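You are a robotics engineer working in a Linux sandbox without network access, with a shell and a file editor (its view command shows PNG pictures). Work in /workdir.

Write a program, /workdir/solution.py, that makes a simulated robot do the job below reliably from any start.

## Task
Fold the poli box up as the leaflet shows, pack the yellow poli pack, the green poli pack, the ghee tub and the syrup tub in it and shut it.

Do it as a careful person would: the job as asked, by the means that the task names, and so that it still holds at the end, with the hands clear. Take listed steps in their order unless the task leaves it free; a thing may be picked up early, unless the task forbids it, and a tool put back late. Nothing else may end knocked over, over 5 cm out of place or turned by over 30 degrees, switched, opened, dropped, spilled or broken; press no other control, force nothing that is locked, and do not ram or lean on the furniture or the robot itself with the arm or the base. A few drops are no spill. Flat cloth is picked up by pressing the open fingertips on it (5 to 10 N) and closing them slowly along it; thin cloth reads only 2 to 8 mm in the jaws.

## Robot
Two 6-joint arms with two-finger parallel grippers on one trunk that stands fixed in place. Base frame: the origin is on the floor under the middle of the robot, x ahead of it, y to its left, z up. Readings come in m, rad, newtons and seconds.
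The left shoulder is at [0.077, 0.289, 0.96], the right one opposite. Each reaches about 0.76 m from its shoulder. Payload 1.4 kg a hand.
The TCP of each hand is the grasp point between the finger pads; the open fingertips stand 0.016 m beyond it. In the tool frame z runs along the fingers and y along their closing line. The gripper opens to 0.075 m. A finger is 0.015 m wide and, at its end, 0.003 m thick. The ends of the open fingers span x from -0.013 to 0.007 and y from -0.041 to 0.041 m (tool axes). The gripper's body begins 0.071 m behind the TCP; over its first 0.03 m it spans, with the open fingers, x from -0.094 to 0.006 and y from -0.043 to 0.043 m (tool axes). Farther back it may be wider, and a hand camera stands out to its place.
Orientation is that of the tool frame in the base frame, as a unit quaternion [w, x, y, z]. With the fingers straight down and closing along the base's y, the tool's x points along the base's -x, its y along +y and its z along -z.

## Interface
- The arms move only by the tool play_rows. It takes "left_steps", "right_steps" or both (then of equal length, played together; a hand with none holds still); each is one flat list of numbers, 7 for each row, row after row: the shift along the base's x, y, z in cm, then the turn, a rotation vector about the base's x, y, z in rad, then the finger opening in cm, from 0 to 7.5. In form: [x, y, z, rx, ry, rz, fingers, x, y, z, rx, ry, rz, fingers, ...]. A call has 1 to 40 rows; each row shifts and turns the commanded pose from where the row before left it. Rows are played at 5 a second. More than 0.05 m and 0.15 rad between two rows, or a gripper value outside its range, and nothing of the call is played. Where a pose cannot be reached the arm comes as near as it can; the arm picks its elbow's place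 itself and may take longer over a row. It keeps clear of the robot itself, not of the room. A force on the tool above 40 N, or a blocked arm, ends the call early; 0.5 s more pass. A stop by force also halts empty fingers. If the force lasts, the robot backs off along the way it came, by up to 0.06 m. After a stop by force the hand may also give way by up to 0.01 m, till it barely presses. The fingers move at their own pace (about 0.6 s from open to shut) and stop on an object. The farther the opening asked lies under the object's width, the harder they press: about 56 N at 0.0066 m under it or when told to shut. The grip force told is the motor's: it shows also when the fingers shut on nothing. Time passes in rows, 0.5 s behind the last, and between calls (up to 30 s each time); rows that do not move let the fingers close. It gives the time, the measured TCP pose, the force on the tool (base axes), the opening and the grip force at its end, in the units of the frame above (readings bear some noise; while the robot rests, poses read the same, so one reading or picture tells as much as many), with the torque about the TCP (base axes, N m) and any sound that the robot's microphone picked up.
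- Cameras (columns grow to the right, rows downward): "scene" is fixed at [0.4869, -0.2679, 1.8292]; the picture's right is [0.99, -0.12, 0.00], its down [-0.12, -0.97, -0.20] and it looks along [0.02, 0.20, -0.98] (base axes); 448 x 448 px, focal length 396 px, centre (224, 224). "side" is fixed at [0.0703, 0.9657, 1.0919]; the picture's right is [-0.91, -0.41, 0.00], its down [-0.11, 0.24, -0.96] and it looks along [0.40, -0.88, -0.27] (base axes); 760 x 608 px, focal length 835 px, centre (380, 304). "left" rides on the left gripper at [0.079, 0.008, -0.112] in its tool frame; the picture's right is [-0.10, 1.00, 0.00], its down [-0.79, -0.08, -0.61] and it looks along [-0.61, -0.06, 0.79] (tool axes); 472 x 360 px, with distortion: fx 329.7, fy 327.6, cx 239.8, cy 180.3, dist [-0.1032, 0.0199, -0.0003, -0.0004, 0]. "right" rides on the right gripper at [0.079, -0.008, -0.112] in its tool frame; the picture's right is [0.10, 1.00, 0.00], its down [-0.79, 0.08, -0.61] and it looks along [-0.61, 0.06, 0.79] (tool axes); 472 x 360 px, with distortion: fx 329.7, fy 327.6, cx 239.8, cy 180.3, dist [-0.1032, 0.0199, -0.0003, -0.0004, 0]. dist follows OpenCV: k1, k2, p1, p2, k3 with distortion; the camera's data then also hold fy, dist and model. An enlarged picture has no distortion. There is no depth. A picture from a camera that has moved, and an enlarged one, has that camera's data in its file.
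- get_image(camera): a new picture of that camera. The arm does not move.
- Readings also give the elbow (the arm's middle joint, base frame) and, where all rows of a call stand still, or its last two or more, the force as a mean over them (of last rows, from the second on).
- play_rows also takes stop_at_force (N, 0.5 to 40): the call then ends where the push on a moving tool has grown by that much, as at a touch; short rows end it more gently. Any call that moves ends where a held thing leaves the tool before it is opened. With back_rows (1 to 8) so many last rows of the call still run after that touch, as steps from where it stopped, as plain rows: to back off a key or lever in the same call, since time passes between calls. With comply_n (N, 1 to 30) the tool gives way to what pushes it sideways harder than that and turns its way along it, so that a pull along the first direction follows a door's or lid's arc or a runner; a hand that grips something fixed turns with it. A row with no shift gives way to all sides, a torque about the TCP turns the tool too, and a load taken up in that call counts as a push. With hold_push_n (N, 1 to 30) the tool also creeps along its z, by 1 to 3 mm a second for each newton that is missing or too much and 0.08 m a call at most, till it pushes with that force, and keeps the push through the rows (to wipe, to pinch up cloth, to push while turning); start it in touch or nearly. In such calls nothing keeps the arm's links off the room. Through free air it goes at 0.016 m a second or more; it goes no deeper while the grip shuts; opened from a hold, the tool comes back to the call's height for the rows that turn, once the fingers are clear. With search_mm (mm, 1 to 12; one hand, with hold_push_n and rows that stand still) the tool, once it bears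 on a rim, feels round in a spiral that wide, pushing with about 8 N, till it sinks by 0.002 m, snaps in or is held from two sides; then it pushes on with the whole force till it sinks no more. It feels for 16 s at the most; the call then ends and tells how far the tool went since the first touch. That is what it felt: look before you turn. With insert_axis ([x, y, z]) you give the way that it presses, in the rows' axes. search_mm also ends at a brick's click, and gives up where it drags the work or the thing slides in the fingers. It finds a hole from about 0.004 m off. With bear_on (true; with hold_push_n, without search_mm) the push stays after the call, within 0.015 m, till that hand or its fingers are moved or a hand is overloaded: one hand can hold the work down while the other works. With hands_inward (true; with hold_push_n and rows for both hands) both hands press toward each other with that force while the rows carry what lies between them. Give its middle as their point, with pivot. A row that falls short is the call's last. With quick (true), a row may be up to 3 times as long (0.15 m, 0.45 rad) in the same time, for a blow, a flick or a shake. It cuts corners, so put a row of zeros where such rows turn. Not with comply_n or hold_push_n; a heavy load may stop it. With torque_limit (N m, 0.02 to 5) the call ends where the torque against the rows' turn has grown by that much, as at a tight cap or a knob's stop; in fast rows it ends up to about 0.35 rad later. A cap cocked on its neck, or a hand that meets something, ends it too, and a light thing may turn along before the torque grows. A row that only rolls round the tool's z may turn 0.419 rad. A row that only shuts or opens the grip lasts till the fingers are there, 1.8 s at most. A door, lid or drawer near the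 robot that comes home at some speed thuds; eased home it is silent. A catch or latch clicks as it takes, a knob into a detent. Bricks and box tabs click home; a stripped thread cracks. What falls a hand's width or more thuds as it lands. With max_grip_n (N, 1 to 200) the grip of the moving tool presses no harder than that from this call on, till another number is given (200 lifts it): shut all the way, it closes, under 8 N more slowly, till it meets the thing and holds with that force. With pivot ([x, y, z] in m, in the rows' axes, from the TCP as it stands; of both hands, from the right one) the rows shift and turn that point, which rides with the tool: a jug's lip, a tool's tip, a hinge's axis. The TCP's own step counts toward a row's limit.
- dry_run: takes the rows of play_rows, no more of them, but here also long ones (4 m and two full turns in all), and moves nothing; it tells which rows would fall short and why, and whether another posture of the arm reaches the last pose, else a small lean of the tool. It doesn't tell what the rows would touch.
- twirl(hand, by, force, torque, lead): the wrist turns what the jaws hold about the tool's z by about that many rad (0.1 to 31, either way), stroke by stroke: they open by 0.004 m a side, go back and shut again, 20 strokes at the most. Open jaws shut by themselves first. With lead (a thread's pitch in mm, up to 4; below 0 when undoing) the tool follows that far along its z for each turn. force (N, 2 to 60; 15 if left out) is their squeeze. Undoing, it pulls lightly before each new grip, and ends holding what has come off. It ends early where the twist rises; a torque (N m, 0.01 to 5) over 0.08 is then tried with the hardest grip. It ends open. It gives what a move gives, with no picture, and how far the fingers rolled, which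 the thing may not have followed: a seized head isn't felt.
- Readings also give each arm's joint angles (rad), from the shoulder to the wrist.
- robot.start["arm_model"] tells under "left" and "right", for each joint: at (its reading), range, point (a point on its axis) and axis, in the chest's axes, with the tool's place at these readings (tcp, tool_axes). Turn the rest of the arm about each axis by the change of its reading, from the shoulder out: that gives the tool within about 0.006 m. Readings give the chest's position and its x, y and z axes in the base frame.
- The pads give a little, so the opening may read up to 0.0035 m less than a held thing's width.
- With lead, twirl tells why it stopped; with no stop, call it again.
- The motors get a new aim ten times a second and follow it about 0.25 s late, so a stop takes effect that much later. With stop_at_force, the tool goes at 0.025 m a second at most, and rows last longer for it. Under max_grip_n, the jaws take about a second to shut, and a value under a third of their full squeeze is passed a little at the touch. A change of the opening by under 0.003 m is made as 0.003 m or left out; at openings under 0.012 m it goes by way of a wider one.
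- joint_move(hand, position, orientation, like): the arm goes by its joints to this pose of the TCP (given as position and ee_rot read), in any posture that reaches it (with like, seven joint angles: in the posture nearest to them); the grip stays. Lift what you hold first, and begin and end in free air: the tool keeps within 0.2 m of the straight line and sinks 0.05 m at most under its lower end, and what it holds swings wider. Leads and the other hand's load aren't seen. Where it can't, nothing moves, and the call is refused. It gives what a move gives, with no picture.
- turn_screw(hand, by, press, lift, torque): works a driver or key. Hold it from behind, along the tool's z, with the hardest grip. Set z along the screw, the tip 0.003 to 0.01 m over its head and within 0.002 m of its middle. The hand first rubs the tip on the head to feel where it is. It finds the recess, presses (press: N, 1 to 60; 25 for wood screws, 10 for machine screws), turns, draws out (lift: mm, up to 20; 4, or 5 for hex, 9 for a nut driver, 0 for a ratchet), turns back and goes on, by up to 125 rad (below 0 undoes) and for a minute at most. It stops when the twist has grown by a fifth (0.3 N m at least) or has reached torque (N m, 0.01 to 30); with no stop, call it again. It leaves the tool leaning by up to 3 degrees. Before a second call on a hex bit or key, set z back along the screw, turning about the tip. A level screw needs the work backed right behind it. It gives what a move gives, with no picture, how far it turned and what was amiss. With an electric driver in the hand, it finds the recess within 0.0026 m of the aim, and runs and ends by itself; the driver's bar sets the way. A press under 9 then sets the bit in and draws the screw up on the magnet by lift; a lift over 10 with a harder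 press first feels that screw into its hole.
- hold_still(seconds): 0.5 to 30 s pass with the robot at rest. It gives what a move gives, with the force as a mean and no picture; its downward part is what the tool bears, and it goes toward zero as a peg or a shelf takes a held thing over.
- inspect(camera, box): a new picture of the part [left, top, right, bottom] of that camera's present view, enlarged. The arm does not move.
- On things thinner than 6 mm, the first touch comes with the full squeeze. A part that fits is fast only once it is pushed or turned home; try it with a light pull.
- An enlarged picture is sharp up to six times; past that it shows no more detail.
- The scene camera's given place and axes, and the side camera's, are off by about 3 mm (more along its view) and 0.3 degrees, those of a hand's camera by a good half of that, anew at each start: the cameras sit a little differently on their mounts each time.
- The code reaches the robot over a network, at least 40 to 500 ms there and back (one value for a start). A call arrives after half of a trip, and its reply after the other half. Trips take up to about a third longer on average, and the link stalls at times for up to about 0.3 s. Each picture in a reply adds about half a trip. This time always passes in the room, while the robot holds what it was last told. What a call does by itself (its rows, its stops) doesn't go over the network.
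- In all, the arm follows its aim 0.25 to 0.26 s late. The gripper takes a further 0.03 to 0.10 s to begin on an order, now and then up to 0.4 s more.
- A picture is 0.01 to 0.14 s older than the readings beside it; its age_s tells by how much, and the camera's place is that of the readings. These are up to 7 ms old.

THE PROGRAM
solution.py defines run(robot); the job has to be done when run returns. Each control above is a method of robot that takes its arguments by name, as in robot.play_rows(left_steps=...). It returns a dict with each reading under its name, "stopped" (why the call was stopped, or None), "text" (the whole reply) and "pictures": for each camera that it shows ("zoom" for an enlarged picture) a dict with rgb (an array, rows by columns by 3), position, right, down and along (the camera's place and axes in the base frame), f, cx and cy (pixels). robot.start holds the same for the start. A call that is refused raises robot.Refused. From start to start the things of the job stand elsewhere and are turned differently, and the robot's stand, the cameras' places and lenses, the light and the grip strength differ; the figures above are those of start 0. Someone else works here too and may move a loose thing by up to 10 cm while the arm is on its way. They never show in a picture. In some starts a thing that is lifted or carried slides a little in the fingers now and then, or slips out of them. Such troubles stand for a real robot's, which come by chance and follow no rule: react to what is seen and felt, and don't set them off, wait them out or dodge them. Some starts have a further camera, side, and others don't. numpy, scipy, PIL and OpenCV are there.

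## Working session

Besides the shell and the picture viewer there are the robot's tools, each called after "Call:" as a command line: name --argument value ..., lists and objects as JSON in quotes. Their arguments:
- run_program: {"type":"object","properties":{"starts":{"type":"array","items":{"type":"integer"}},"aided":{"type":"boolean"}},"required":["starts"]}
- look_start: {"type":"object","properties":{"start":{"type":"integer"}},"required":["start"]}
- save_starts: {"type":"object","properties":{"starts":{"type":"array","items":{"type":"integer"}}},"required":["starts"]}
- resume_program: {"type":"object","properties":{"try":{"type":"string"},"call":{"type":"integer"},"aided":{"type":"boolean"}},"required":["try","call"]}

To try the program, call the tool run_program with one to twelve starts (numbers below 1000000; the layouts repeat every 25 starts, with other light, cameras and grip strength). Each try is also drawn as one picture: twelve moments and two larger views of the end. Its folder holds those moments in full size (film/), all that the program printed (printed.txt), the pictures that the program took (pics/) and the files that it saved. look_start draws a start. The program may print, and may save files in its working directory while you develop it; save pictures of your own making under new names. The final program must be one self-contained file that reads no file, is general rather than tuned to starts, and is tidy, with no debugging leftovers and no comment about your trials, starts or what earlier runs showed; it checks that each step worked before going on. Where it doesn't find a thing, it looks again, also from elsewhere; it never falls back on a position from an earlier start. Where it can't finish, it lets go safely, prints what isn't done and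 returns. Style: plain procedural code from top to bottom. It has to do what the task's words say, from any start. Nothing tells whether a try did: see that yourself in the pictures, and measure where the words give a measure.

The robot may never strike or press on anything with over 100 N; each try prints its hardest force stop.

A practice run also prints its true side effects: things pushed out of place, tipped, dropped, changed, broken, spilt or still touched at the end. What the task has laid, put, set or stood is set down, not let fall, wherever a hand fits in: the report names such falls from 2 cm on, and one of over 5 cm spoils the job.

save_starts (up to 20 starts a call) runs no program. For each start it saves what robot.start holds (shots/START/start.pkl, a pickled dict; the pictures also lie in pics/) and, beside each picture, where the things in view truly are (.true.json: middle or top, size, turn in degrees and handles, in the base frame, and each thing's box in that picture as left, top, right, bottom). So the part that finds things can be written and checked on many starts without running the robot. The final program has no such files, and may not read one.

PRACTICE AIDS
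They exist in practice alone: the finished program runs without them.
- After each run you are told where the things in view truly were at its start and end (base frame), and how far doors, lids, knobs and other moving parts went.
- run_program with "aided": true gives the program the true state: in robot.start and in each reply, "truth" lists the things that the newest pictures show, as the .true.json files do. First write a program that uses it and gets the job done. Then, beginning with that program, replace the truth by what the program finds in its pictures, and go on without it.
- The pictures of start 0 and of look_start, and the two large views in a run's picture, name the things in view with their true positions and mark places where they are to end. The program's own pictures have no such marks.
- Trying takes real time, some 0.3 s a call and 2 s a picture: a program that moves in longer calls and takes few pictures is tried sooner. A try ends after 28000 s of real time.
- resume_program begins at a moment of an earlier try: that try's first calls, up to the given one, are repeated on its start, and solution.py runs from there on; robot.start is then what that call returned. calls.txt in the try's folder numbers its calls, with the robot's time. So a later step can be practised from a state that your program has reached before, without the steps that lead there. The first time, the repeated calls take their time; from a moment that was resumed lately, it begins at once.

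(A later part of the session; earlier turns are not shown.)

```bash
cd /workdir; cat dev/40_cal.py dev/42_room.py
```

```text
# ---------------------------------------------------------------- calibration on the flat blank

def edge_normals(cam, points, normals):
    """Pixels of edge points, and the unit normals of the edges in the picture."""
    uv = project(cam, points)
    out = project(cam, points + normals * MM) - uv
    tangent = project(cam, points + np.cross(normals, EZ) * MM) - uv
    across = np.c_[tangent[:, 1], -tangent[:, 0]]
    across *= np.sign((across * out).sum(1))[:, None] / (np.linalg.norm(across, axis=1)[:, None] + 1e-9)
    return uv, across


def fit_blank(cam, reach, doubt):
    """Turn and shift a camera till the flat blank's edges fall on those in its picture.

    Gives the camera, the information matrix of its pose and the share of the edge points in view that were found.
    """
    points, normals = S["flat edges"]
    points, normals = to_world(points), normals @ box_axes().T
    d = (points - cam["position"]) @ cam["axes"]
    seen = (d[:, 2] > 0.03) & (np.linalg.norm(d, axis=1) < 1.5 * d[:, 2])
    points, normals = points[seen], normals[seen]
    gx, gy = slopes(cam)
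    wide_x, wide_y = slopes(cam, 1.7)
    size = np.array(gx.shape[::-1])
    uv, across = edge_normals(cam, points, normals)
    centre, span = np.array([cam["cx"], cam["cy"]]), np.arange(-reach, reach + 1, 2)
    shifts = np.stack(np.meshgrid(span, span), -1).reshape(-1, 2)
    best = (-1e9, 0.0, (0, 0))
    for roll in np.radians(np.arange(-(reach // 6), reach // 6 + 1)) * ("hand" in cam):
        px = np.round((uv - centre) @ rot(EZ * roll)[:2, :2].T + centre + shifts[:, None]).astype(int)
        inside = ((px >= 0) & (px < size)).all(-1)
        px[~inside] = 0
        fall = -(wide_x[px[..., 1], px[..., 0]] * across[:, 0] + wide_y[px[..., 1], px[..., 0]] * across[:, 1])
        score = (np.clip(fall, -0.02, 0.04) * inside).sum(1)
        best = max(best, (score.max(), roll, tuple(shifts[score.argmax()])))
    v = np.array([0, 0, 0, best[2][1] / cam["f"], -best[2][0] / cam["f"], -best[1]])
    prior = np.diag(np.asarray(doubt) ** -2.0)
    for width in (8, 6, 4, 3, 2, 2):
        uv, across = edge_normals(nudged(cam, v), points, normals)
        offsets = np.arange(-width, width + 0.1, 0.25)
        probe = uv[:, None] + offsets[:, None] * across[:, None]
        fall = -(sample(gx, probe) * across[:, :1] + sample(gy, probe) * across[:, 1:])
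        peak = fall.argmax(1)
        found = (fall.max(1) > 0.025) & (peak > 0) & (peak < len(offsets) - 1)
        J = np.stack([((project(nudged(cam, v + e * 1e-4), points) - uv) * across).sum(1) / 1e-4 for e in np.eye(6)], 1)
        step = np.zeros(6)
        for _ in range(5):
            weight = found / (1 + ((offsets[peak] - J @ step) / (width / 4)) ** 2)
            information = J.T @ (J * weight[:, None])
            step = np.linalg.solve(information + prior, J.T @ (weight * offsets[peak]) - prior @ v)
        v += step
    in_view = ((uv > 0) & (uv < size - 1)).all(1) & (sample(cam["hidden"].astype(np.uint8), uv) == 0)
    return nudged(cam, v), information, (weight > 0.4).sum() / max(in_view.sum(), 90)


def in_box_frame(cam, box):
    R = rot(EZ * box[3])
    return R.T @ (cam["position"] - box[:3]), R.T @ cam["axes"]


def sight_blank(cam, reach):
    """Measure where a camera stands to the blank, and keep that for the calibration. Tells whether the blank shows."""
    fitted, information, share = fit_blank(corrected(cam), reach, [0.01] * 3 + [0.06] * 3)
    if share < 0.55:
        return False
    slack = np.diag(np.array([0.0005] * 3 + [0.0018] * 3) ** 2) * ("hand" in cam)
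    spread = np.linalg.inv(information + np.eye(6) * 1e-3) + slack
    bare = {k: cam[k] for k in ("position", "axes", "hand", "q", "tool") if k in cam}
    S["sights"].append((bare, in_box_frame(fitted, S["box"]), np.linalg.cholesky(np.linalg.inv(spread)).T))
    card = to_world(S["flat edges"][0] - 8 * S["flat edges"][1])
    S["paper"][cam.get("hand", "scene")] = [
        np.nanmedian(probe(np.where(cam["hidden"], np.nan, np.float32(channel)), fitted, card)) for channel in np.moveaxis(cam["rgb"], -1, 0)]
    return True


def solve_calibration():
    """The errors of the arms and cameras and the blank's pose that explain all sights best."""
    slots = {"left": np.arange(23), "right": np.arange(23, 46), "scene": np.arange(46, 52)}
    guess = np.r_[ARM_GUESS, ARM_GUESS, np.zeros(6), S["box"][:2], TABLE, S["box"][3]]
    doubt = np.r_[ARM_DOUBT, ARM_DOUBT, 0.003, 0.003, 0.006, [0.005] * 3, 0.1, 0.1, 0.002, 0.5]
    x = np.r_[S["cal"]["left"], S["cal"]["right"], S["cal"]["scene"], S["box"]]

    def miss(x, cam, seen, scale):
        p, R = in_box_frame(corrected(cam, x[slots[cam.get("hand", "scene")]]), x[52:])
        return scale @ np.r_[seen[1].T @ (p - seen[0]), rotvec(seen[1].T @ R)]

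    for _ in range(3):
        A, b = np.diag(doubt ** -2.0), (guess - x) / doubt ** 2
        for sight in S["sights"]:
            r, J = miss(x, *sight), np.zeros((6, len(x)))
            for k in np.r_[slots[sight[0].get("hand", "scene")], 52:56]:
                J[:, k] = (miss(x + np.eye(len(x))[k] * 1e-5, *sight) - r) / 1e-5
            weight = 1 / (1 + r @ r / 60)
            A, b = A + weight * J.T @ J, b - weight * J.T @ r
        x = x + np.linalg.solve(A, b)
    S["cal"].update({name: x[index] for name, index in slots.items()})
    S["box"] = x[52:]
    return [float(np.linalg.norm(miss(x, *sight))) for sight in S["sights"]]


CAMERA = np.array([79.0, 0.0, -112.0])


def viewpoints(hand, thing, distances, count, scatter):
    """Poses, differing in all joints, from which a hand's camera looks at a thing."""
    rng, poses = np.random.default_rng(0), []
    solids = [tray_solid(), *panels()]
    for _ in range(1500):
        target = to_world(rng.uniform([-90, -130, 0], [90, 60, 0]) * scatter, thing)
        R = (turn(EZ, heading(hand, target)) @ turn(EY, rng.uniform(-50, 15)) @ turn(EX, rng.uniform(-35, 35))
             @ turn(EZ, rng.uniform(-90, 90)) @ DOWN)
        look = R @ unit([-0.4, 0, 0.9])
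        eye = target - look * rng.uniform(*distances)
        pose = eye - R @ CAMERA * MM, R, 75.0, NO_LOAD
        if look[2] > -0.7 or eye[0] < 0.23 or pose[0][0] < 0.25 or pose[0][2] < TABLE + 0.085:
            continue
        q, room = inverse(hand, *pose[:2])
        if room > 0.05 and abs(q[5]) < 1.7 and abs(q[3]) < 1.4 and q[2] > 0.45 and rank([(0, hand, [pose], None)], solids, least=20):
            poses.append((q, pose))
        if len(poses) == 50:
            break
    chosen = poses[:1]
    while len(chosen) < min(count, len(poses)):
        chosen.append(max(poses, key=lambda a: min(np.linalg.norm((a[0] - b[0]) * [2, 2, 1, 2, 2, 1]) for b in chosen)))
    return [pose for _, pose in sorted(chosen, key=lambda a: a[0][5])]


def calibrate(overview):
    """Let both hands look at the flat blank, and work out the errors. Tells whether all sights agree."""
    S["sights"], pictures = [], [overview]
    if not sight_blank(overview, 12):
        return False
    solve_calibration()
    for hand in HANDS:
        for k, pose in enumerate(viewpoints(hand, S["box"], (0.21, 0.3), 7, 1.0)):
            travel(hand, pose, 130 if k == 0 else 0)
            pictures.append(hand_picture(hand))
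            if sight_blank(pictures[-1], 48 if k < 3 else 24):
                solve_calibration()
        park(hand)
    S["sights"] = []
    if not sight_blank(scene_picture(surroundings("box", 0.01)), 4):
        return False
    for picture in pictures[1:]:
        sight_blank(picture, 12)
    misses = solve_calibration()
    good = [sight[0].get("hand") for sight, miss in zip(S["sights"], misses) if miss < 8]
    return all(good.count(hand) >= 4 for hand in HANDS)


# ---------------------------------------------------------------- the room

LEAFLET = np.array([0.21, 0.185, 0.258])  # half its width, and how far back and up its sheet slopes
PACK, TUB, TRAY = np.array([62.5, 23, 13]), np.array([21, 21, 15.5]), np.array([130, 100, 6])  # half sizes, mm
LABEL = np.array([5.5, 5.0])  # the border about a pack's label
# in the order of packing: half size and place in the box
GOODS = {"yellow poli pack": (PACK, (0, -50)), "green poli pack": (PACK, (0, 4)),
         "ghee tub": (TUB, (-36, 54)), "syrup tub": (TUB, (36, 54))}


def robot_mask(cam):
    """What the robot covers in a picture of the scene camera."""
    mask = np.zeros(cam["rgb"].shape[:2], np.uint8)
    paint(mask, cam, np.array([(x, y, z) for x in (-0.06, 0.18) for y in (-0.44, 0.44) for z in (0.779, 0.9)]))
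    for hand in HANDS:
        for middle, radius in zip(balls(hand, joints(hand), gap(hand)), RADII):
            size = (radius + 0.012 + 0.01 * (radius > 0.04)) * cam["f"] / ((middle - cam["position"]) @ cam["axes"][:, 2])
            cv2.circle(mask, project(cam, middle).round().astype(int).tolist(), int(size) + 1, 1, -1)
    return mask > 0


def cells(points):
    """Indices of points in the table plan."""
    index = np.round((np.asarray(points)[..., :2] - PLAN[:2]) / PLAN[2]).astype(int)
    return tuple(np.moveaxis(np.clip(index, 0, np.array(PLAN[3:]) - 1), -1, 0))


def fill(outlines):
    """The cells of the table plan within polygons."""
    mask = np.zeros(PLAN[3:], np.uint8)
    for outline in outlines:
        cv2.fillPoly(mask, [np.round((np.asarray(outline)[:, :2] - PLAN[:2]) / PLAN[2]).astype(np.int32)[:, ::-1].copy()], 1)
    return mask > 0


def largest(mask):
    labels = ndimage.label(mask)[0]
    return mask & (labels == np.argmax(np.r_[0, np.bincount(labels.ravel())[1:]]))


def distances(mask):
    """How far (mm) each cell of the plan is from the marked ones."""
    return np.minimum(cv2.distanceTransform(np.uint8(~mask), cv2.DIST_L2, 5), 300) * PLAN[2] / MM


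def rectangle(mask):
    """The pose of the least rectangle about cells of the plan, with its x along its length."""
    middle, size, degrees = cv2.minAreaRect((np.argwhere(mask) * PLAN[2] + PLAN[:2]).astype(np.float32))
    return np.array([*middle, S["box"][2], np.radians(degrees + 90 * (size[1] > size[0]))])


def footprint(pose, half):
    return to_world(np.array([(1, 1, 0), (1, -1, 0), (-1, -1, 0), (-1, 1, 0)]) * half, pose)


def solid(pose, half):
    return block(pose[:3] + EZ * half[2] * MM, rot(EZ * pose[3]), half * MM)


def tray_solid():
    return solid(S["tray"], TRAY + [0, 0, 12])


def in_frame(pose, points):
    """Points (mm) in the frame of a thing."""
    return (points - pose[:3]) @ rot(EZ * pose[3]) / MM


def carrier(name):
    """What one of the goods lies on: the box, the tray or the table."""
    for thing, half in (("box", [90, 95]), ("tray", TRAY[:2])):
        if (np.abs(in_frame(S[thing], S["goods"][name][:3])[:2]) < half).all():
            return thing
    return "table"


def find_leaflet(cams, blank):
    """The middle of the foot of the leaflet's sheet and the way it faces, or None."""
    def rim(out):
        u, v = np.linspace(-0.95, 0.95, 14), np.linspace(0.05, 0.7, 6)
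        sides = [np.c_[0 * v + sign * (1 + out), v, v] for sign in (-1, 1)]
        return np.vstack([np.c_[u, 0 * u - out, 0 * u + max(0, -out)], *sides]) * LEAFLET

    u, v = (g.ravel() for g in np.meshgrid(np.linspace(-0.8, 0.8, 6), [0.2, 0.45, 0.7]))
    inner, outer = np.vstack([rim(-0.025), rim(-0.06), np.c_[u, v, v] * LEAFLET]), np.vstack([rim(0.03), rim(0.12)])
    maps = []
    for cam in cams:
        rgb = cam["rgb"].astype(np.float32) / S["paper"]["scene"]
        white = (rgb[..., 2] > 0.9 * rgb[..., 0]) & (rgb.min(2) > 0.55)
        white = ndimage.gaussian_filter(ndimage.binary_closing(white, iterations=2) * 2.0 - 1, 1.2)
        own = np.zeros(white.shape, np.uint8)
        cv2.fillConvexPoly(own, cv2.convexHull(project(cam, plan_points(TABLE)[blank]).astype(np.int32)), 1)
        maps.append(np.where(cam["hidden"], 0, np.where(own, -1, white)))
    white = np.pad(np.sum(maps, 0) / np.maximum(np.sum(np.array(maps) != 0, 0), 1), 1)

    def score(poses):
        c, s = np.cos(poses[:, 2:]), np.sin(poses[:, 2:])
        total = 0
        for sign, P in ((1, inner), (-1, outer)):
            world = np.stack([poses[:, :1] + c * P[:, 0] - s * P[:, 1], poses[:, 1:2] + s * P[:, 0] + c * P[:, 1], TABLE + P[:, 2] + 0 * c], -1)
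            px = np.clip(project(cams[0], world).round().astype(int) + 1, 0, len(white) - 1)
            total = total + sign * white[px[..., 1], px[..., 0]].sum(1)
        return total

    poses = np.mgrid[0.25:1.0:0.02, -0.5:0.8:0.02, -2.2:0.3:0.08].reshape(3, -1).T
    for step in (0.005, 0.002, 0.002):
        poses = poses[score(poses).argmax()] + np.mgrid[-3:4, -3:4, -3:4].reshape(3, -1).T * step * np.array([1, 1, 4])
    scores = score(poses)
    return poses[scores.argmax()] if scores.max() > 30 else None


def read_room(cams):
    """From pictures of the flat blank on its table: where the table is, and what stands on it."""
    blank = fill([to_world(np.c_[panel[3], np.zeros(len(panel[3]))]) for panel in PANELS.values()])
    views = np.array([plan_view(cam, TABLE) for cam in cams])
    seen = np.array([plan_view(dict(cam, rgb=~cam["hidden"] * np.float32(1)), TABLE) > 0.99 for cam in cams])
    view = ndimage.gaussian_filter(np.where(seen[-1, ..., None], views[-1], views[0]), (1, 1, 0)) + 4
    seen = seen.any(0)
    paper = S["paper"]["scene"] = np.median(view[blank & seen], 0)
    tint = np.log(view[..., ::2] / view[..., 1:2])
    ring = ndimage.binary_dilation(blank, iterations=12) & ~ndimage.binary_dilation(blank, iterations=3) & seen
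    wood = np.median(tint[ring & (tint[..., 0] - tint[..., 1] > np.log(paper[0] / paper[2]) + 0.12)], 0)
    table = seen & (np.abs(tint - wood) < [0.11, 0.13]).all(-1) & (view[..., 1] > 0.22 * paper[1])
    table = ndimage.binary_opening(table | ndimage.binary_dilation(blank, iterations=2), iterations=2)
    labels = ndimage.label(table)[0]
    table &= np.bincount(labels.ravel())[labels] > 2500
    sure = table & ~ndimage.binary_dilation(blank, iterations=3) | ndimage.binary_erosion(blank, iterations=12)
    top = fill([cv2.convexHull((np.argwhere(sure) * PLAN[2] + PLAN[:2]).astype(np.float32))[:, 0]])
    things = ndimage.binary_opening(top & seen & ~table & (np.abs(tint - wood) > 0.2).any(-1), iterations=5)
    teal = seen & top & (tint[..., 0] - np.log(paper[0] / paper[1]) < -0.3)
    S["tray"] = rectangle(teal & ndimage.binary_fill_holes(largest(ndimage.binary_closing(teal, iterations=3))))
    known = [footprint(S["tray"], TRAY)]
    leaflet = find_leaflet(cams, blank)
    if leaflet is not None:
        foot, M = np.array([*leaflet[:2], TABLE]), rot(EZ * leaflet[2])
        A, b = block(foot + M @ (LEAFLET * [0, 0.5, 0.5]), M, LEAFLET * [1, 0.55, 0.53])
        face = M @ unit([0, -LEAFLET[2], LEAFLET[1]])
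        S["room"]["leaflet"] = np.vstack([A, face]), np.r_[b, face @ foot + 0.005]
        sheet = foot + np.array([(1, 0, 0), (1, 1, 1), (-1, 1, 1), (-1, 0, 0)]) * LEAFLET @ M.T
        eye = cams[0]["position"]
        known.append(eye + (sheet - eye) * (eye[2] - TABLE) / (eye[2] - sheet[:, 2:]))
    things = ndimage.binary_opening(things & ~ndimage.binary_dilation(fill(known), iterations=8), iterations=4)
    trunk = np.linalg.norm(plan_points(0), axis=-1) < 0.11
    S["clutter"], S["top"] = distances(things | trunk), distances(~top)
    for hand, way in zip(HANDS, (EY, -EY)):  # beyond the table's ends there may be a wall
        S["room"][hand] = -way[None], np.array([-max(0.53, (plan_points(0)[top] @ way).max())])


def outline_points(angles, names=PANELS, step=15):
    """Points along the edges of the panels, in the box frame."""
    frames, points = panel_frames(angles), []
    for name in names:
        flat = np.vstack([along_outline(PANELS[name][3], step)[0], PANELS[name][3]])
        points.append(np.c_[flat, np.full(len(flat), CARD / 2)] @ frames[name][0].T + frames[name][1])
    return np.vstack(points)


def swept(states):
    return np.vstack([outline_points({**S["angles"], **state}, step=25) for state in states])


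def placed(points, boxes):
    """Points of the box frame in the base frame, for each of many poses of the box."""
    c, s, (x, y, z) = np.cos(boxes[:, 3:]), np.sin(boxes[:, 3:]), np.asarray(points, float).T * MM
    return np.stack([c * x - s * y, s * x + c * y, z + 0 * c], -1) + boxes[:, None, :3]


def floor_room(name):
    """How far each cell of the plan is from what lies on the table, other than this thing and its load."""
    outlines = [footprint(pose, GOODS[k][0]) for k, pose in S["goods"].items() if carrier(k) == "table"]
    if name != "tray":
        outlines.append(footprint(S["tray"], TRAY))
    else:
        lows = [to_world(points[points[:, 2] < 45]) for points in (outline_points(S["angles"], [panel], 5) for panel in PANELS)]
        outlines += [cv2.convexHull(low[:, :2].astype(np.float32))[:, 0] for low in lows if len(low)]
    return distances(fill(outlines))


def footing(name, poses, shapes=()):
    """How well the table bears the box or the tray at many poses: 10 is safe. A tipped box bears on the wall that is down."""
    def inside(*points):
        return S["top"][cells(placed([(*point, 0) for point in points], poses))].min(1)

    x, y = (80, 85) if name == "box" else (105, 75)
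    margins = [inside((x, y), (x, -y), (-x, y), (-x, -y)) + 6, (inside((0, 80 * (name == "box"))) - 20) / 3]
    return np.min(margins + [inside((0, 185 * np.sign(shape["base"]))) / 2 for shape in shapes if "base" in shape], 0)


def elbow_room(name, poses, points, floor=None, shapes=()):
    """How far (mm) points of the box or the tray keep from all else, and no more than its footing, at many poses."""
    world, floor = placed(points, poses), floor_room(name) if floor is None else floor
    gaps = [floor[cells(world[:, points[:, 2] < 45])].min(1), S["clutter"][cells(world[:, points[:, 2] < 120])].min(1),
            footing(name, poses, shapes)]
    gaps += [(A @ world.swapaxes(1, 2) - b[:, None]).max(1).min(1) / MM for A, b in (SHELF, *S["room"].values())]
    return np.min(gaps, 0)
```

```bash
cd /workdir; cat dev/44_track.py
```

```text
# ---------------------------------------------------------------- following the box, the tray and the goods

SWEEPS = {"back wall": (0, 93, 1.2), "lid": (-6, 99, 1.5), "lid flap": (-27, 100, 3), **dict.fromkeys(FRONT, (0, 97, 3))}


def tints(cam, blur=0.8):
    """The logarithms of a picture's red, green and blue, less those of the card; what is hidden has none."""
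    rgb = ndimage.gaussian_filter(cam["rgb"].astype(np.float32), (blur, blur, 0))
    rgb[cam["hidden"]] = np.nan
    return np.moveaxis(np.log((rgb + 8) / (np.float32(S["paper"][cam.get("hand", "scene")]) + 8)), -1, 0)


def fluting(cam):
    """How much (0 to 1) each pixel looks like an edge that is cut across the flutes: it is dotted, and changes every way."""
    grey = np.log(cam["rgb"][..., :2].mean(-1, dtype=np.float32) / np.float32(S["paper"][cam.get("hand", "scene")][1]) + 0.12)
    size = max(1.0, 1.3 * MM * cam["f"] / np.linalg.norm(cam["position"] - S["box"][:3]))
    gx, gy = (ndimage.gaussian_filter(grey, 0.6 * size, order) * size for order in ((0, 1), (1, 0)))
    xx, yy, xy = (ndimage.gaussian_filter(g, 1.3 * size) for g in (gx * gx, gy * gy, gx * gy))
    half = np.hypot((xx - yy) / 2, xy)
    dots = np.sqrt(np.abs((xx + yy) / 2 - half)) - 0.12 * np.sqrt((xx + yy) / 2 + half)
    dots = np.maximum(dots - ndimage.gaussian_filter(dots, 5 * size), 0)
    return dots / (dots + 0.012)


def edge_image(cam, blur):
    """Measures in which the card's edges stand out: its paleness, its hue, which shade does not change, and its fluting."""
    red, _, blue = tints(cam, blur)
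    return np.dstack([np.maximum(1.6 * blue - 0.6 * red, -1.5), 2 * np.minimum(blue - red, 0), fluting(cam)])


def probe(image, cam, points):
    """A picture's values at points in the room."""
    uv = project(cam, points).astype(np.float32).reshape(-1, points.shape[-2], 2)
    return cv2.remap(image, uv, None, cv2.INTER_LINEAR, borderValue=[np.nan] * 4).reshape(points.shape[:-1] + image.shape[2:])


def search(score, pose, reach, spin, size):
    """The pose within a reach (m) and a spin (degrees) that scores best, and its score. The thing is so many m across."""
    for step in (0.004, 0.002, 0.001, 0.0005):
        n, m = int(reach / step), int(np.radians(spin) * size / step / 2)
        poses = pose + np.mgrid[-n:n + 1, -n:n + 1, 0:1, -m:m + 1].reshape(4, -1).T * [step, step, 0, 2 * step / size]
        scores = np.concatenate([score(part) for part in np.array_split(poses, len(poses) // 2000 + 1)])
        pose, reach, spin = poses[scores.argmax()], 1.1 * step, np.degrees(2.2 * step / size) * (spin > 0)
    return pose, scores.max()


def screened(points, eye, solids):
    """Whether solids stand between points and an eye."""
    hidden, rays = np.zeros(len(points), bool), eye - points
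    for A, b in solids:
        room, rate = b - points @ A.T, rays @ A.T + 1e-12
        first, last = np.where(rate < 0, room / rate, 0.005).max(1), np.where(rate > 0, room / rate, 1).min(1)
        hidden |= np.maximum(first, 0.005) < last
    return hidden


def box_edges():
    """Points on the panels' outlines and their normals, and the numbers of their panels and of those beyond (-1: none)."""
    edges = []
    for own, (name, (parent, _, _, outline)) in enumerate(PANELS.items()):
        points, normals = along_outline(outline, 4)
        beyond = np.full(len(points), -1)
        for k, (neighbour, (its_parent, _, _, its_outline)) in enumerate(PANELS.items()):
            if neighbour == parent or its_parent == name:
                beyond[within(its_outline, points + normals)] = k
        edges.append((np.c_[points, 0 * beyond + CARD / 2], np.c_[normals, 0 * beyond], 0 * beyond + own, beyond))
    return [np.concatenate(column) for column in zip(*edges)]


def edge_frames(angles):
    """The edge points in the box frame, the ways out of their panels, and the normals of their inner faces and of those beyond."""
    (points, normals, own, beyond), (R, t) = S["edges"], map(np.array, zip(*panel_frames(angles).values()))
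    return (R[own] @ points[..., None])[..., 0] + t[own], (R[own] @ normals[..., None])[..., 0], R[own, :, 2], R[beyond, :, 2]


def wall_closed(angles):
    return sum(angles[name] for name in FRONT) > 245


def edge_probes(angles, cam, width):
    """Which edge points show, the way across them in the picture, for each two pale points and a dark one, and which are fluted.

    A cut edge that faces the camera is a dark line. A face is paler than the room beyond it, and than a face that looks up less.
    """
    points, out, face, next_face = edge_frames(angles)
    view = to_box(cam["position"]) - points
    view /= np.linalg.norm(view, axis=1)[:, None]
    across = cross(cross(face, out), view)
    across *= (np.sign((across * out).sum(1)) / np.linalg.norm(across, axis=1))[:, None]
    cut, facing_eye = S["edges"][3] < 0, (face * view).sum(1)
    up = np.sign(facing_eye) * face[:, 2] > 0.3
    ridge = ~cut & (facing_eye < 0) & ((face * next_face).sum(1) < 0.85) & (up | ((next_face * view).sum(1) > 0))
    dark = cut & ((out * view).sum(1) > 0.45)
    pale = ~dark & (np.abs(facing_eye) > 0.2) & (cut | ridge) & (up | (points[:, 2] > 60))
    points = points + (face * np.sign(facing_eye)[:, None] + out * ridge[:, None]) * (pale * CARD / 2)[:, None]
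    buried = np.isin(S["edges"][2], [list(PANELS).index(name) for name in EARS[:2]]) & wall_closed(angles)
    frames, shown = panel_frames(angles), np.flatnonzero((dark | pale) & ~buried)
    solids = [SHELF, *S["room"].values(), *others(None), *(slab(name, frames) for name in PANELS)]
    shown = shown[~screened(to_world(points[shown]), cam["position"], solids)]
    offsets = np.where(dark[shown, None], [-1.5 - width, 1.5 + width, 0], [-width, -width, width])
    fluted = dark & (np.abs(S["edges"][1][:, 0]) > 0.8) & ((out * view).sum(1) > 0.7)
    return shown, across[shown], points[shown] + offsets.T[..., None] * across[shown], fluted[shown]


def contrast(image, cam, probes, fluted):
    """How clearly (0 to 1) edges show at probes; less than 0 where there is none, and 0 where they are hidden."""
    values = probe(image, cam, probes)
    one, two, dark = np.moveaxis(values + np.roll(values, 1, -2), -3, 0) / 2  # neighbours even out the flutes
    step = np.maximum((one + two) / 2 - dark, 0)[..., :2].sum(-1) / 1.5
    step /= step + 0.15
    return np.nan_to_num(np.where(fluted, 0.3 * step + 1.3 * dark[..., 2] - 0.45, step - 0.25))


def agreement(image, cam, angles, width):
    """How well the box's edges agree with a picture, point by point; edges that fall together count once."""
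    _, _, probes, fluted = edge_probes(angles, cam, width)
    middles = to_world(probes.mean(0))
    seen = project(cam, middles) * np.linalg.norm(cam["position"] - S["box"][:3]) / cam["f"] / MM
    return contrast(image, cam, to_world(probes), fluted) / np.exp(-squares(seen, seen) / 9).sum(1)


def fit_box(cam, image, doubts):
    """Adjust the box's pose and the angles that are in doubt till its edges fall on those in a picture."""
    names, prior = list(doubts), np.diag(np.array([50, 50, 20, *doubts.values()]) ** -2.0)
    total = np.zeros(len(prior))
    for width in (5, 4, 3, 2):
        shown, across, probes, fluted = edge_probes(S["angles"], cam, 1.2)
        offsets = np.arange(-width, width + 0.1, 0.4)
        scores = contrast(image, cam, to_world(probes + offsets[:, None, None, None] * across), fluted)
        peak, points = scores.argmax(0), edge_frames(S["angles"])[0][shown]
        found = (scores.max(0) > 0.12) & (peak > 0) & (peak < len(offsets) - 1)
        shifts = [EX, EY, np.cross(EZ, points) * np.radians(1)]
        shifts += [edge_frames({**S["angles"], name: S["angles"][name] + 1})[0][shown] - points for name in names]
        J, step = np.stack([(shift * across).sum(1) for shift in shifts], 1), np.zeros(len(prior))
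        for _ in range(5):
            weight = 0.3 * found / (1 + ((offsets[peak] - J @ step) / (width / 3)) ** 2)
            step = np.linalg.solve(J.T @ (J * weight[:, None]) + prior, J.T @ (weight * offsets[peak]) - prior @ total)
        total += step
        S["box"] = np.r_[to_world([*step[:2], 0]), S["box"][3] + np.radians(step[2])]
        S["angles"].update({name: S["angles"][name] + change for name, change in zip(names, step[3:])})
    scores = agreement(image, cam, S["angles"], 1.2)
    return (scores > 0.06).sum() / max(80, (scores != 0).sum())


def borne_by(names):
    """These panels and all that hang on them."""
    names = list(names)
    for name, panel in PANELS.items():
        if panel[0] in names and name not in names:
            names.append(name)
    return names


def track_box(cam, expected, reach, spin):
    """Find the box near where it was, and the angles of the panels that were to change. Tells what share of its edges shows."""
    sharp, soft = edge_image(cam, 0.7), edge_image(cam, 1.3)
    before, loose = dict(S["angles"]), borne_by(expected)

    def fit(angles):
        return 1.35 * agreement(soft, cam, angles, 2.0).sum()

    def find_pose(reach, spin, skip):
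        shown, _, probes, fluted = edge_probes(S["angles"], cam, 2.5)
        kept = np.flatnonzero(~np.isin(np.array(list(PANELS))[S["edges"][2][shown]], skip))
        kept = kept[np.arange(len(kept)) % max(4, len(kept) // 40) < 4]

        def score(poses):
            return contrast(soft, cam, placed(probes[:, kept].reshape(-1, 3), poses).reshape(len(poses), 3, -1, 3), fluted[kept]).sum(1)

        if len(kept) > 20:
            S["box"] = search(score, S["box"], reach, spin, 0.35)[0]

    def choices(name):
        low, high, step = SWEEPS.get(name, (-78 * (name in EARS), 112, 3))
        return [{}] + [{name: a} for a in np.arange(low, high, step) if name in expected or abs(a - S["angles"][name]) < 14]

    def settle(states):
        S["angles"] = max(({**S["angles"], **state} for state in states), key=lambda angles: fit(angles) - sum(
            abs(a - S["angles"][name]) / (30 if name in expected else 5) for name, a in angles.items()))

    S["angles"].update(expected)
    find_pose(reach, spin, loose)
    settle({k: before[k] + (v - before[k]) * s for k, v in expected.items()} for s in np.linspace(1, 0, 25))
    if "lid flap" in expected:
        settle({**a, **b} for a in choices("back wall") for b in choices("lid flap") if abs(a.get("back wall", 0) - S["angles"]["back wall"]) < 14)
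    raised = [name for name in PANELS if name in expected or abs(before[name]) > 10]
    for names in (raised, expected):
        for name in names:
            settle(choices(name))
    find_pose(0.008, 2, [])
    locked = dict.fromkeys([*FRONT, *EARS[:2]], 90.0) if wall_closed(S["angles"]) else {}
    S["angles"].update(locked)
    return fit_box(cam, sharp, {name: 10 if name in expected else 3 for name in raised if name not in locked})


def hue_of(name, cam):
    """How much (0 to 1) each pixel has the colour of the tray or of one of the goods."""
    r, g, b = tints(cam)
    hue = {"tray": (g - r - 0.05) / 0.3, "yellow poli pack": (np.minimum(r, g) - b - 0.45) / 0.5,
           "green poli pack": (g - np.maximum(r, b) - 0.05) / 0.35, "ghee tub": (r + b - 2 * g + 0.1 + np.minimum(r - g, 0)) / 0.7,
           "syrup tub": (b - g - np.maximum(r - g, 0) - 0.05) / 0.4}[name]
    return np.clip(hue, 0, 1), b


def locate(name, cam, pose, reach, spin):
    """The pose of the tray or of one of the goods, and how well (0 to 1) it shows there."""
    hue, blue = hue_of(name, cam)
    half = TRAY if name == "tray" else GOODS[name][0]
    if half is TUB:
        normals = np.array([turn(EZ, a)[:2, 0] for a in range(0, 360, 12)])
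        points = normals * half[0]
    else:
        corners = np.array([(1, 1), (-1, 1), (-1, -1), (1, -1)]) * (half[:2] - LABEL * (half is PACK))
        points, normals = along_outline(corners, half[0] / 7)
    beyond = (normals @ in_frame(pose, cam["position"])[:2] < 0) | (half is PACK)
    rings = np.vstack([np.c_[points + normals * off, np.where(beyond, 2 * half[2], 3)] for off in (-2.2, 2.2)])

    def score(poses):
        world = placed(rings, poses).reshape(len(poses), 2, -1, 3)
        inner, outer = np.moveaxis(probe(hue, cam, world), 1, 0)
        if half is PACK:  # a white label in a coloured border
            step = np.clip(-np.diff(probe(blue, cam, world), axis=1)[:, 0] / 1.2, -0.2, 1)
            gain = step * (0.15 + 0.85 * outer)
        else:
            gain = inner - outer
        return np.nansum(gain, 1) / np.maximum(np.isfinite(gain).sum(1), 0.6 * len(points))

    return search(score, pose, reach, spin * (half is not TUB), 2 * half[0] * MM)


def surroundings(name, margin, expected={}):
    """Points that enclose a thing, with a margin (m)."""
    if name == "box":
        points = to_world(swept([{}, expected]))
    else:
        points = footprint(place_of(name), TRAY if name == "tray" else GOODS[name][0])
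    return np.vstack([points + (x, y, 0) for x in (-margin, margin) for y in (-margin, margin)])


def place_of(name):
    return S["goods"][name] if name in GOODS else S[name]


def views(name, expected):
    """Pictures to look for a thing in, each with the reach and spin of the search: first close, then wide, then from the hands."""
    yield corrected(scene_picture(surroundings(name, 0.02, expected))), 0.028, 10
    yield corrected(scene_picture(surroundings(name, 0.13, expected))), 0.14, 90 if name in GOODS else 36
    for hand in HANDS:
        for pose in viewpoints(hand, place_of(name), (0.27, 0.4), 2, 0.3):
            travel(hand, pose, 130)
            cam = corrected(hand_picture(hand))
            park(hand)
            yield cam, 0.12, 90 if name in GOODS else 36


def measure(name, cam, reach, spin, expected={}):
    """Take note of where a picture shows a thing. Tells whether it does."""
    start, angles = place_of(name), dict(S["angles"])
    if name == "box":
        quality = track_box(cam, expected, reach, spin) - 0.3
        pose, S["box"] = S["box"], start
    else:
        pose, quality = locate(name, cam, start, reach, spin)
    if quality < 0.27:
        S["angles"] = angles
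    elif name in GOODS:
        S["goods"][name] = pose
    else:
        shift(name, pose)
    return quality >= 0.27


def look_at(name, expected={}):
    """Measure anew where a thing is; of the box, also how the panels stand that were expected to change."""
    start, before = place_of(name), dict(S["angles"])
    for cam, reach, spin in views(name, expected):
        if measure(name, cam, reach, spin, expected):
            if reach > 0.1 or np.linalg.norm((place_of(name) - start) * WAY) > 0.024:
                found, S["angles"] = S["angles"], before
                if not measure(name, *next(views(name, expected)), expected):
                    S["angles"] = found
            return
    raise Trouble("the " + name + " is not to be seen")


def recover(reason):
    """After a setback, get the hands clear and see whether the tray has moved."""
    print("setback:", reason)
    let_go()
    look_at("tray")


def make_sure(name):
    """With a hand over it, see that nobody has moved the box or the tray."""
    cam = corrected(scene_picture(surroundings(name, 0.02)))
    if name == "box":
        scores = agreement(edge_image(cam, 1.3), cam, S["angles"], 2.5)
        gone = (scores < 0).sum() > 30 + (scores > 0).sum()
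    else:
        gone = locate(name, cam, S[name], 0.008, 2)[1] < 0.15 and locate(name, cam, S[name], 0.11, 20)[1] > 0.3
    S["alarms"] = (S["alarms"] + 1) * gone
    if S["alarms"] == 1:
        raise Setback("the " + name + " has been moved")
```

```bash
cd /workdir; cat dev/45_slide.py dev/50_fold.py
```

```text
# ---------------------------------------------------------------- sliding the box and the tray

GRID = np.array([0.02, 0.02, 0, np.radians(10)])
WAY = np.array([1, 1, 0, 0.15])  # what a shift and a turn count toward the length of a way


def shape_of(name):
    if name == "box":
        return outline_points(S["angles"], step=30)
    rim = along_outline(footprint(np.zeros(4), TRAY)[:, :2] / MM, 15)[0]
    return np.c_[rim, np.full(len(rim), 40)]


def carried(pose, start, end):
    """Where a pose that keeps its place on a thing is when the thing has been moved."""
    M = rot(EZ * (end[3] - start[3]))
    return end[:3] + M @ (pose[0] - start[:3]), M @ pose[1], pose[2], (pose[3].reshape(2, 3) @ M.T).ravel()


def carried_solids(solids, start, end):
    M = rot(EZ * (end[3] - start[3]))
    return [(A @ M.T, b + A @ (M.T @ end[:3] - start[:3]), *rest) for A, b, *rest in solids]


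def shift(name, pose):
    """Take note that the box or the tray has moved, with what lies on it."""
    for k in [k for k in S["goods"] if carrier(k) == name]:
        S["goods"][k] = np.r_[to_world(in_frame(S[name], S["goods"][k][:3]), pose), S["goods"][k][3] + pose[3] - S[name][3]]
    S[name] = pose


def standing_sides():
    return [name for name in SIDES if S["angles"][name] > 70 and S["angles"]["back wall"] + S["angles"]["lid"] < 120]


def ways(name, floor=None):
    """The poses to which the box or the tray can be slid, the lengths of the ways, and a function that gives a way."""
    turns = 18 if name == "tray" or standing_sides() else 0
    index = np.mgrid[-25:26, -30:31, 0:1, -turns:turns + 1][:, :, :, 0]
    poses, points, floor = S[name] + np.moveaxis(index, 0, -1) * GRID, shape_of(name), floor_room(name) if floor is None else floor
    reach = np.min([np.linalg.norm((poses[:, :, 0, :3] - foot)[..., :2], axis=-1) for foot, _ in S["feet"].values()], 0)
    near = (S["top"][cells(poses[:, :, 0])] > 60) & (reach < max(0.62 if name == "box" else 0.7, reach[25, 30] + 0.02))
    near[25, 30] = True
    room = np.full(poses.shape[:3], -np.inf)
    for k in range(room.shape[2]):
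        room[near, k] = elbow_room(name, poses[near, k], points, floor)
    free = room > min(room[25, 30, turns] - 2, 8)
    number = np.pad(np.where(free, np.cumsum(free).reshape(free.shape) - 1, -1), 1, constant_values=-1)
    poses, room, links = poses[free], room[free], []
    for step in np.mgrid[-1:2, -1:2, -1:2].reshape(3, -1).T[:13]:
        a, b = number.ravel(), np.roll(number, step, (0, 1, 2)).ravel()
        a, b = a[(a >= 0) & (b >= 0)], b[(a >= 0) & (b >= 0)]
        links.append((np.linalg.norm((poses[a] - poses[b]) * WAY, axis=1) * (1 + 40 / np.maximum(room[[a, b]].min(0), 2) ** 1.5), a, b))
    length, a, b = (np.concatenate(column) for column in zip(*links))
    grips, banned = handles(name), np.zeros(len(poses), bool)

    def spanned():
        open_ = ~banned[a] & ~banned[b]
        return dijkstra(sparse.csr_matrix((length[open_], (a[open_], b[open_])), (len(poses),) * 2), False, number[26, 31, turns + 1], True)

    def route(pose):
        """The way to a pose, along all of which a hand can take the thing, or None."""
        for _ in range(6):
            lengths, before = spanned()
            chain = [np.linalg.norm((poses - pose) * WAY, axis=1).argmin()]
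            if np.isinf(lengths[chain[0]]):
                break
            while before[chain[-1]] >= 0:
                chain.append(before[chain[-1]])
            path, done = poses[chain[::-1]], 0
            while done < len(path) - 1 and (count := next_leg(grips, path[done:], 4)[1]) > 1:
                done += count - 1
            if done == len(path) - 1:
                return path
            near = np.linalg.norm((poses - path[done + 1]) * WAY, axis=1)
            banned[near < np.linalg.norm((poses - path[max(0, done - 1)]) * WAY, axis=1).clip(0, 0.05)] = True
        return None

    lengths = spanned()[0]
    kept = np.isfinite(lengths) & ((room > 10) | (lengths == 0))
    return poses[kept], lengths[kept], route


def along(option, start, poses, fixed, riding):
    """An option's clearance when the thing that it works on, and the obstacles that ride with it, are at each of many poses."""
    hand, gaps = option[1], np.full(len(poses), -np.inf)
    p, R, opening, load = (a[0] for a in stacked([option[2]]))
    spins = Rotation.from_rotvec((poses[:, 3:] - start[3]) * EZ).as_matrix()
    p, R = (p - start[:3]) @ spins.swapaxes(1, 2) + poses[:, None, :3], spins[:, None] @ R
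    fit = np.flatnonzero(inverse(hand, p, R)[1].min(1) > 0.03)
    for part in np.array_split(fit, len(fit) // 300 + 1) if len(fit) else []:
        loads = (load.reshape(-1, 3) @ spins[part].swapaxes(1, 2)).reshape(len(part), -1, 6)
        clear, middles = assess(hand, p[part], R[part], opening + 0 * loads[..., 0], loads, fixed)
        middles = (middles[:, ::2] - poses[part, None, None, :3]) @ spins[part, None] + start[:3]
        gaps[part] = np.min([clear] + [distance(middles, solid).min(1) / MM for solid in riding], 0)
    return gaps


def rough_merits(options, start, poses, fixed, riding, enough=20):
    """For each of many poses of a thing, the merit of the best option for one hand."""
    merits = np.full(len(poses), -np.inf)
    for option in sorted(options, key=lambda option: option[0]):
        open_ = np.flatnonzero(merits < 0.7 * enough - option[0])
        if len(open_):
            gaps = along(option, start, poses[open_], fixed, riding)
            merits[open_] = np.maximum(merits[open_], np.where(gaps > 0, np.minimum(gaps, enough) - option[0], -np.inf))
    return merits


def on_thing(thing, point, axes, opening):
    """The pose with the fingertips at a point, given in the frame of a thing."""
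    M = rot(EZ * thing[3])
    return thing[:3] + M @ (point - axes[:, 2] * TIP) * MM, M @ axes, float(opening), NO_LOAD


def handles(name):
    """Options to slide a thing, the fixed obstacles and those that ride with it. Its details tell how hard a hand presses."""
    grips = []
    if name == "tray":
        riding = [solid(pose, GOODS[k][0]) for k, pose in S["goods"].items() if carrier(k) == "tray"]
        rim = [(x * 128, y, 90) for x in (-1, 1) for y in (-70, 0, 70)] + [(x, y * 98, 0) for y in (-1, 1) for x in (-100, -45, 45, 100)]
        for x, y, yaw in rim:
            for flip in (0, 180):
                for tilt, sway in ((-42, 0), (-28, 0), (-14, 0), (0, 0), (20, 0), (0, -12), (0, 12), (-20, -12), (-20, 12)):
                    axes = turn(EZ, yaw + flip) @ turn(EX, sway) @ turn(EY, tilt) @ DOWN
                    grip = on_thing(S["tray"], np.array([x, y, 4 + abs(tilt) / 10]), axes, 28)
                    grips.append((abs(tilt) / 6 + abs(sway) / 2, loaded(grip, -EZ * 3), 0))
        fixed = panels()
    else:
        for side in standing_sides():
            for y in (-55, -20, 20, 55):
                for flip in (-1, 1):
                    grips += [(abs(lean) / 5 + abs(y) / 30, tool((PANELS[side][1][0], y, 28), turn(EX, lean) @ facing(EX, flip), 30), 0)
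                              for lean in (-35, -18, 0, 18, 35)]
        shut = S["angles"]["back wall"] > 45
        for x, y, z in [] if grips else [(0, -91, 51)] if shut else [(x, y, CARD + 1) for x in (-45, 0, 45) for y in (-50, 0, 50)]:
            for yaw in (90, 270) if shut else range(0, 360, 30):
                grips += [(abs(tilt) / 6 + np.hypot(x, y) / 30, tool((x, y, z + abs(tilt) / 12), turn(EZ, yaw) @ turn(EY, tilt) @ DOWN, 70), 10)
                          for tilt in (-36, -18, 0, 18)]
        fixed, riding = [tray_solid()], [] if shut else sweeping([{}], SIDES)
    options = [(cost, hand, [raised(grip, 85), grip], press) for cost, grip, press in grips for hand in HANDS]
    return sorted(options, key=lambda option: option[0]), S[name], fixed, riding


def next_leg(grips, path, least):
    """The best option to take a thing along a path, and for how many of its poses that will do."""
    options, start, fixed, riding = grips
    best = (-np.inf, None, 0)
    moved = [(*option[:2], [carried(pose, start, path[0]) for pose in option[2]], option[3]) for option in options]
    riding = carried_solids(riding, start, path[0])
    for merit, option, _ in rank(moved, fixed + riding, least):
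        if 12 * len(path) + min(merit, 15 - option[0]) > best[0]:
            gaps = along(option, path[0], path, fixed, riding)
            count = np.argmin(np.r_[gaps, 0] > least)
            best = max(best, (12 * count + gaps[:count].min(initial=15) - option[0], option, count), key=lambda entry: entry[0])
    return best[1:]


def drag(name, option, path):
    """Pinch a thing or press on it, and take it along a path."""
    _, hand, (above, grip), press = option
    travel(hand, above, 90, name)
    move(hand, grip, step=8)
    held = grip if press else (*grip[:2], 0.0, NO_LOAD)
    poses = [carried(held, path[0], pose) for pose in path]
    if press:
        push = unit((path[-1] - path[0])[:3]) * (0.35 * press + 0.4 * len(S["packed"]))
        move(hand, loaded(held, -EZ * press), *[loaded(pose, push - EZ * press) for pose in poses], loaded(poses[-1], -EZ * press), poses[-1], step=12)
    else:
        play({hand: [(*held[:3], grip[3])] * 4})
        if not 0.8 < gap(hand) < 7:
            raise Setback("the pinch missed")
        move(hand, *poses, step=12)
    end = (*poses[-1][:2], grip[2], NO_LOAD)
    play({hand: [end] * 4})
    move(hand, raised(end, 85), step=12)


def slide(name, path):
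    """Take the box or the tray along a path, with as few grips as will do."""
    if path is None:
        raise Setback("there is no way to slide the " + name)
    while len(path) > 1:
        path = np.vstack([S[name], path[1:]])
        option, count = next_leg(handles(name), path, 0)
        if count < 2:
            raise Setback("no hand can take the " + name + " farther")
        drag(name, option, path[:count])
        shift(name, path[count - 1])
        park(option[1])
        look_at(name)
        path = path[count - 1:]


def best_station(job, least, enough):
    """The merit of the best place for a job, if it has more than the least, and the way there."""
    start, (boxes, lengths, route) = S["box"], ways("box")
    works, obstacles, holds, hold_obstacles, *shapes = job + (None, [])[len(job) - 2:]
    kept = (np.round((boxes - start)[:, [0, 1, 3]] / GRID[[0, 1, 3]]).sum(1) % 2 == 0) | (len(boxes) < 1500)
    reach = np.array([np.linalg.norm((boxes[:, :3] - foot)[:, :2], axis=1) for foot, _ in S["feet"].values()])
    kept &= (reach.max(0) < 0.68 if holds else True) & (reach.min(0) < 0.56)
    if shapes:
        kept[kept] = elbow_room("box", boxes[kept], swept(shapes)[::2], None, shapes) > 10
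    boxes, costs, tried = boxes[kept], 18 * lengths[kept], []
    hopes = 50 + rough_merits(works, start, boxes, [tray_solid()], obstacles) - costs - 100 * np.maximum(reach.max(0)[kept] - 0.54, 0) * bool(holds)
    while len(boxes) and len(tried) < 70:
        k, best = hopes.argmax(), max([least] + [entry[0] for entry in tried])
        if hopes[k] <= best + 2 or len(tried) > 8 and best > enough:
            break
        S["box"] = boxes[k]
        moved = [(*option[:2], [carried(pose, start, boxes[k]) for pose in option[2]], None) for option in works]
        merit = plan(moved, carried_solids(obstacles, start, boxes[k]), holds, carried_solids(hold_obstacles, start, boxes[k]), *shapes)[0]
        S["box"] = start
        tried.append((merit - costs[k], k))
        off = np.linalg.norm((boxes - boxes[k]) * WAY, axis=1)
        hopes = np.where(off < 0.03, -np.inf, hopes - np.clip(hopes[k] - tried[-1][0], -10, 35) * 0.7 * np.exp(-(off / 0.09) ** 2))
    for merit, k in sorted(tried, reverse=True)[:6]:
        if merit > least and (path := route(boxes[k])) is not None:
            return merit, path
    return -np.inf, None


def stow_tray():
    """Slide the tray out of the way, to where a hand can still take it. Tells whether it has moved."""
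    trays, lengths, route = ways("tray")
    outlines = placed(shape_of("tray")[::3], trays)[..., :2]
    gains = np.minimum(np.linalg.norm(outlines - [0.42, 0.08], axis=-1).min(1), 0.3) - 0.12 * lengths
    better = np.argsort(-gains)[:600]
    better = better[gains[better] > gains[lengths.argmin()] + 0.02]
    options, start, fixed, riding = handles("tray")
    better = better[rough_merits(options, start, trays[better], fixed, riding) > 8]
    for k in spread(trays[better], gains[better], 4):
        if (path := route(trays[better[k]])) is not None:
            slide("tray", path)
            return True
    return False


def spread(poses, merits, count):
    """Indices of the best poses that lie well apart."""
    merits, chosen = merits.copy(), []
    while len(chosen) < count and np.isfinite(merits).any():
        chosen.append(merits.argmax())
        merits[np.linalg.norm((poses - poses[chosen[-1]]) * WAY, axis=1) < 0.035] = -np.inf
    return np.array(chosen, int)


def ready(job, good=50):
    """Bring the box to a place where a job can be done, and give the options for the two hands."""
    for _ in range(4):
        here = job()
        merit, work, hold = plan(*here)
        if merit > good:
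            break
        better, path = best_station(here, merit + 2, good)
        if max(better, merit) < good - 12 and stow_tray():
            merit, work, hold = plan(*here)
            better, path = best_station(here, merit + 2, good)
        if path is None:
            break
        slide("box", path)
        good, work = min(good, better - 8), None
    if not work:
        raise Setback("there is no room for it")
    return work, hold


# ---------------------------------------------------------------- folding

TORQUE = 1.6  # what a crease needs to go on folding, N mm for each mm of its length
OVERFOLD = 152.0  # folded this far, a crease comes back to about a right angle


def springs_back_to(angle):
    return max(0.0, 0.62 * (angle - 13))


def on_panel(name, point, angle=None):
    """Where a point of the flat blank is now, or would be with its panel at this angle."""
    point = np.asarray(point, float)
    while name != "base":
        parent, hinge, axis, _ = PANELS[name]
        hinge = np.array([*hinge, CARD / 2])
        point = turn(axis, S["angles"][name] if angle is None else angle) @ (point - hinge) + hinge
        name, angle = parent, None
    return point


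def facing(out, flip):
    """Tool axes with the fingers straight down, closing along a direction."""
    return np.array([cross(flip * out, -EZ), flip * out, -EZ]).T


def pad_corner(axes, side, opening):
    """The lowest corner of a finger's pad, in the tool frame."""
    return np.array([np.clip(-60 * axes[2, 0], -6.3, 6.3), side * opening / 2, TIP])


def holds_at(places, press, push=(0, 0, 0)):
    """A function that gives the options for pressing the blank on the table with shut fingers, at places (cost, x, y)."""
    tilts = ((0, 0), (15, -15), (15, 15), (22, 0), (32, -15), (32, 15), (35, 0), (46, 0))
    costs, heights, leans = (np.array(column) for column in zip(*(
        (tilt / 12 + abs(sway) / 15 + abs(roll) / 60, CARD + 2 + tilt / 15, turn(EY, -tilt) @ turn(EX, sway) @ turn(EZ, roll) @ DOWN)
        for tilt, sway in tilts for roll in (-90, -45, 0, 45, 90))))

    def options():
        found, force = [], box_axes() @ push - EZ * press
        for hand in HANDS:
            for cost, x, y in places:
                axes = turn(EZ, heading(hand, to_world([x, y, 0]))) @ leans
                arms = axes[:, :, 2] * TIP * MM
                poses = zip(to_world([x, y, 0]) + np.outer(heights * MM, EZ) - arms, axes, 0 * costs, np.c_[force + 0 * arms, cross(arms, force)])
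                found += [(cost + more, hand, [pose], (press, 0.65, 0)) for more, pose in zip(costs, poses)]
        return found

    return options


def take_hold(hold):
    _, hand, (pose,), (press, *_) = hold
    loose = (*pose[:3], NO_LOAD)
    travel(hand, (pose[0] + EZ * 0.012, *loose[1:]), 90, "box")
    move(hand, loose, loaded(pose, -EZ * press), step=4)


def loaded(pose, force):
    """The pose with a force (base frame) at the fingertips."""
    return (*pose[:3], np.r_[force, np.cross(pose[1][:, 2] * TIP * MM, force)])


def work(hand, poses, hold, step=5.0):
    """Move one hand while the other holds the blank down and against its push."""
    path, last = [], S["aim"][hand]
    for pose in poses:
        path += line(last, pose, step)
        last = pose
    held = [loaded(hold[2][0], -hold[3][1] * pose[3][:3] * [1, 1, 0] - EZ * hold[3][0]) for pose in path]
    play({hand: path, hold[1]: held})


def pinch_and_turn(hand, strokes, hold, dwell=0.0):
    come, fold, back, go = strokes
    if hold:
        take_hold(hold)
    travel(hand, come[0], 80, None if hold else "box")
    move(hand, come[1], step=8)
    play({hand: [come[2]] * 4})
    if not 0.8 < gap(hand) < 7:
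        raise Setback("the pinch missed")
    move(hand, *fold, step=10)
    if dwell:
        S["reply"] = S["robot"].hold_still(seconds=dwell)
    move(hand, *back, step=10)
    play({hand: [go[0]] * 3})
    move(hand, go[1], step=12)


def roll_and_hold(hand, strokes, hold):
    """A crease that is held folded for a while springs back less."""
    pinch_and_turn(hand, strokes, hold, 5.0)


def attempt(job, action, expected, good=50):
    """Do a job once, get the hands clear, and see how near the panels have come to the angles that are expected."""
    try:
        (_, hand, _, strokes), hold = ready(job, good)
        action(hand, strokes, hold)
        park(hand)
        park(other(hand))
    except Setback as reason:
        recover(reason)
    look_at("box", expected)


def handiest(names, least, job):
    """One after the other, the panel that is easiest to work on of those that do not yet rest at the least angle."""
    failures = dict.fromkeys(names, 0)
    for tries in range(3 * len(names) + 3):
        left = [name for name in names if S["angles"][name] < least - 2 * (tries // len(names))]
        if not left:
            return
        name = max(left, key=lambda name: (-failures[name], plan(*job(name))[0])) if left[1:] else left[0]
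        before = S["angles"][name]
        yield name
        failures[name] += S["angles"][name] < before + 15
    raise Trouble("the " + left[0] + " will not stay folded")
```

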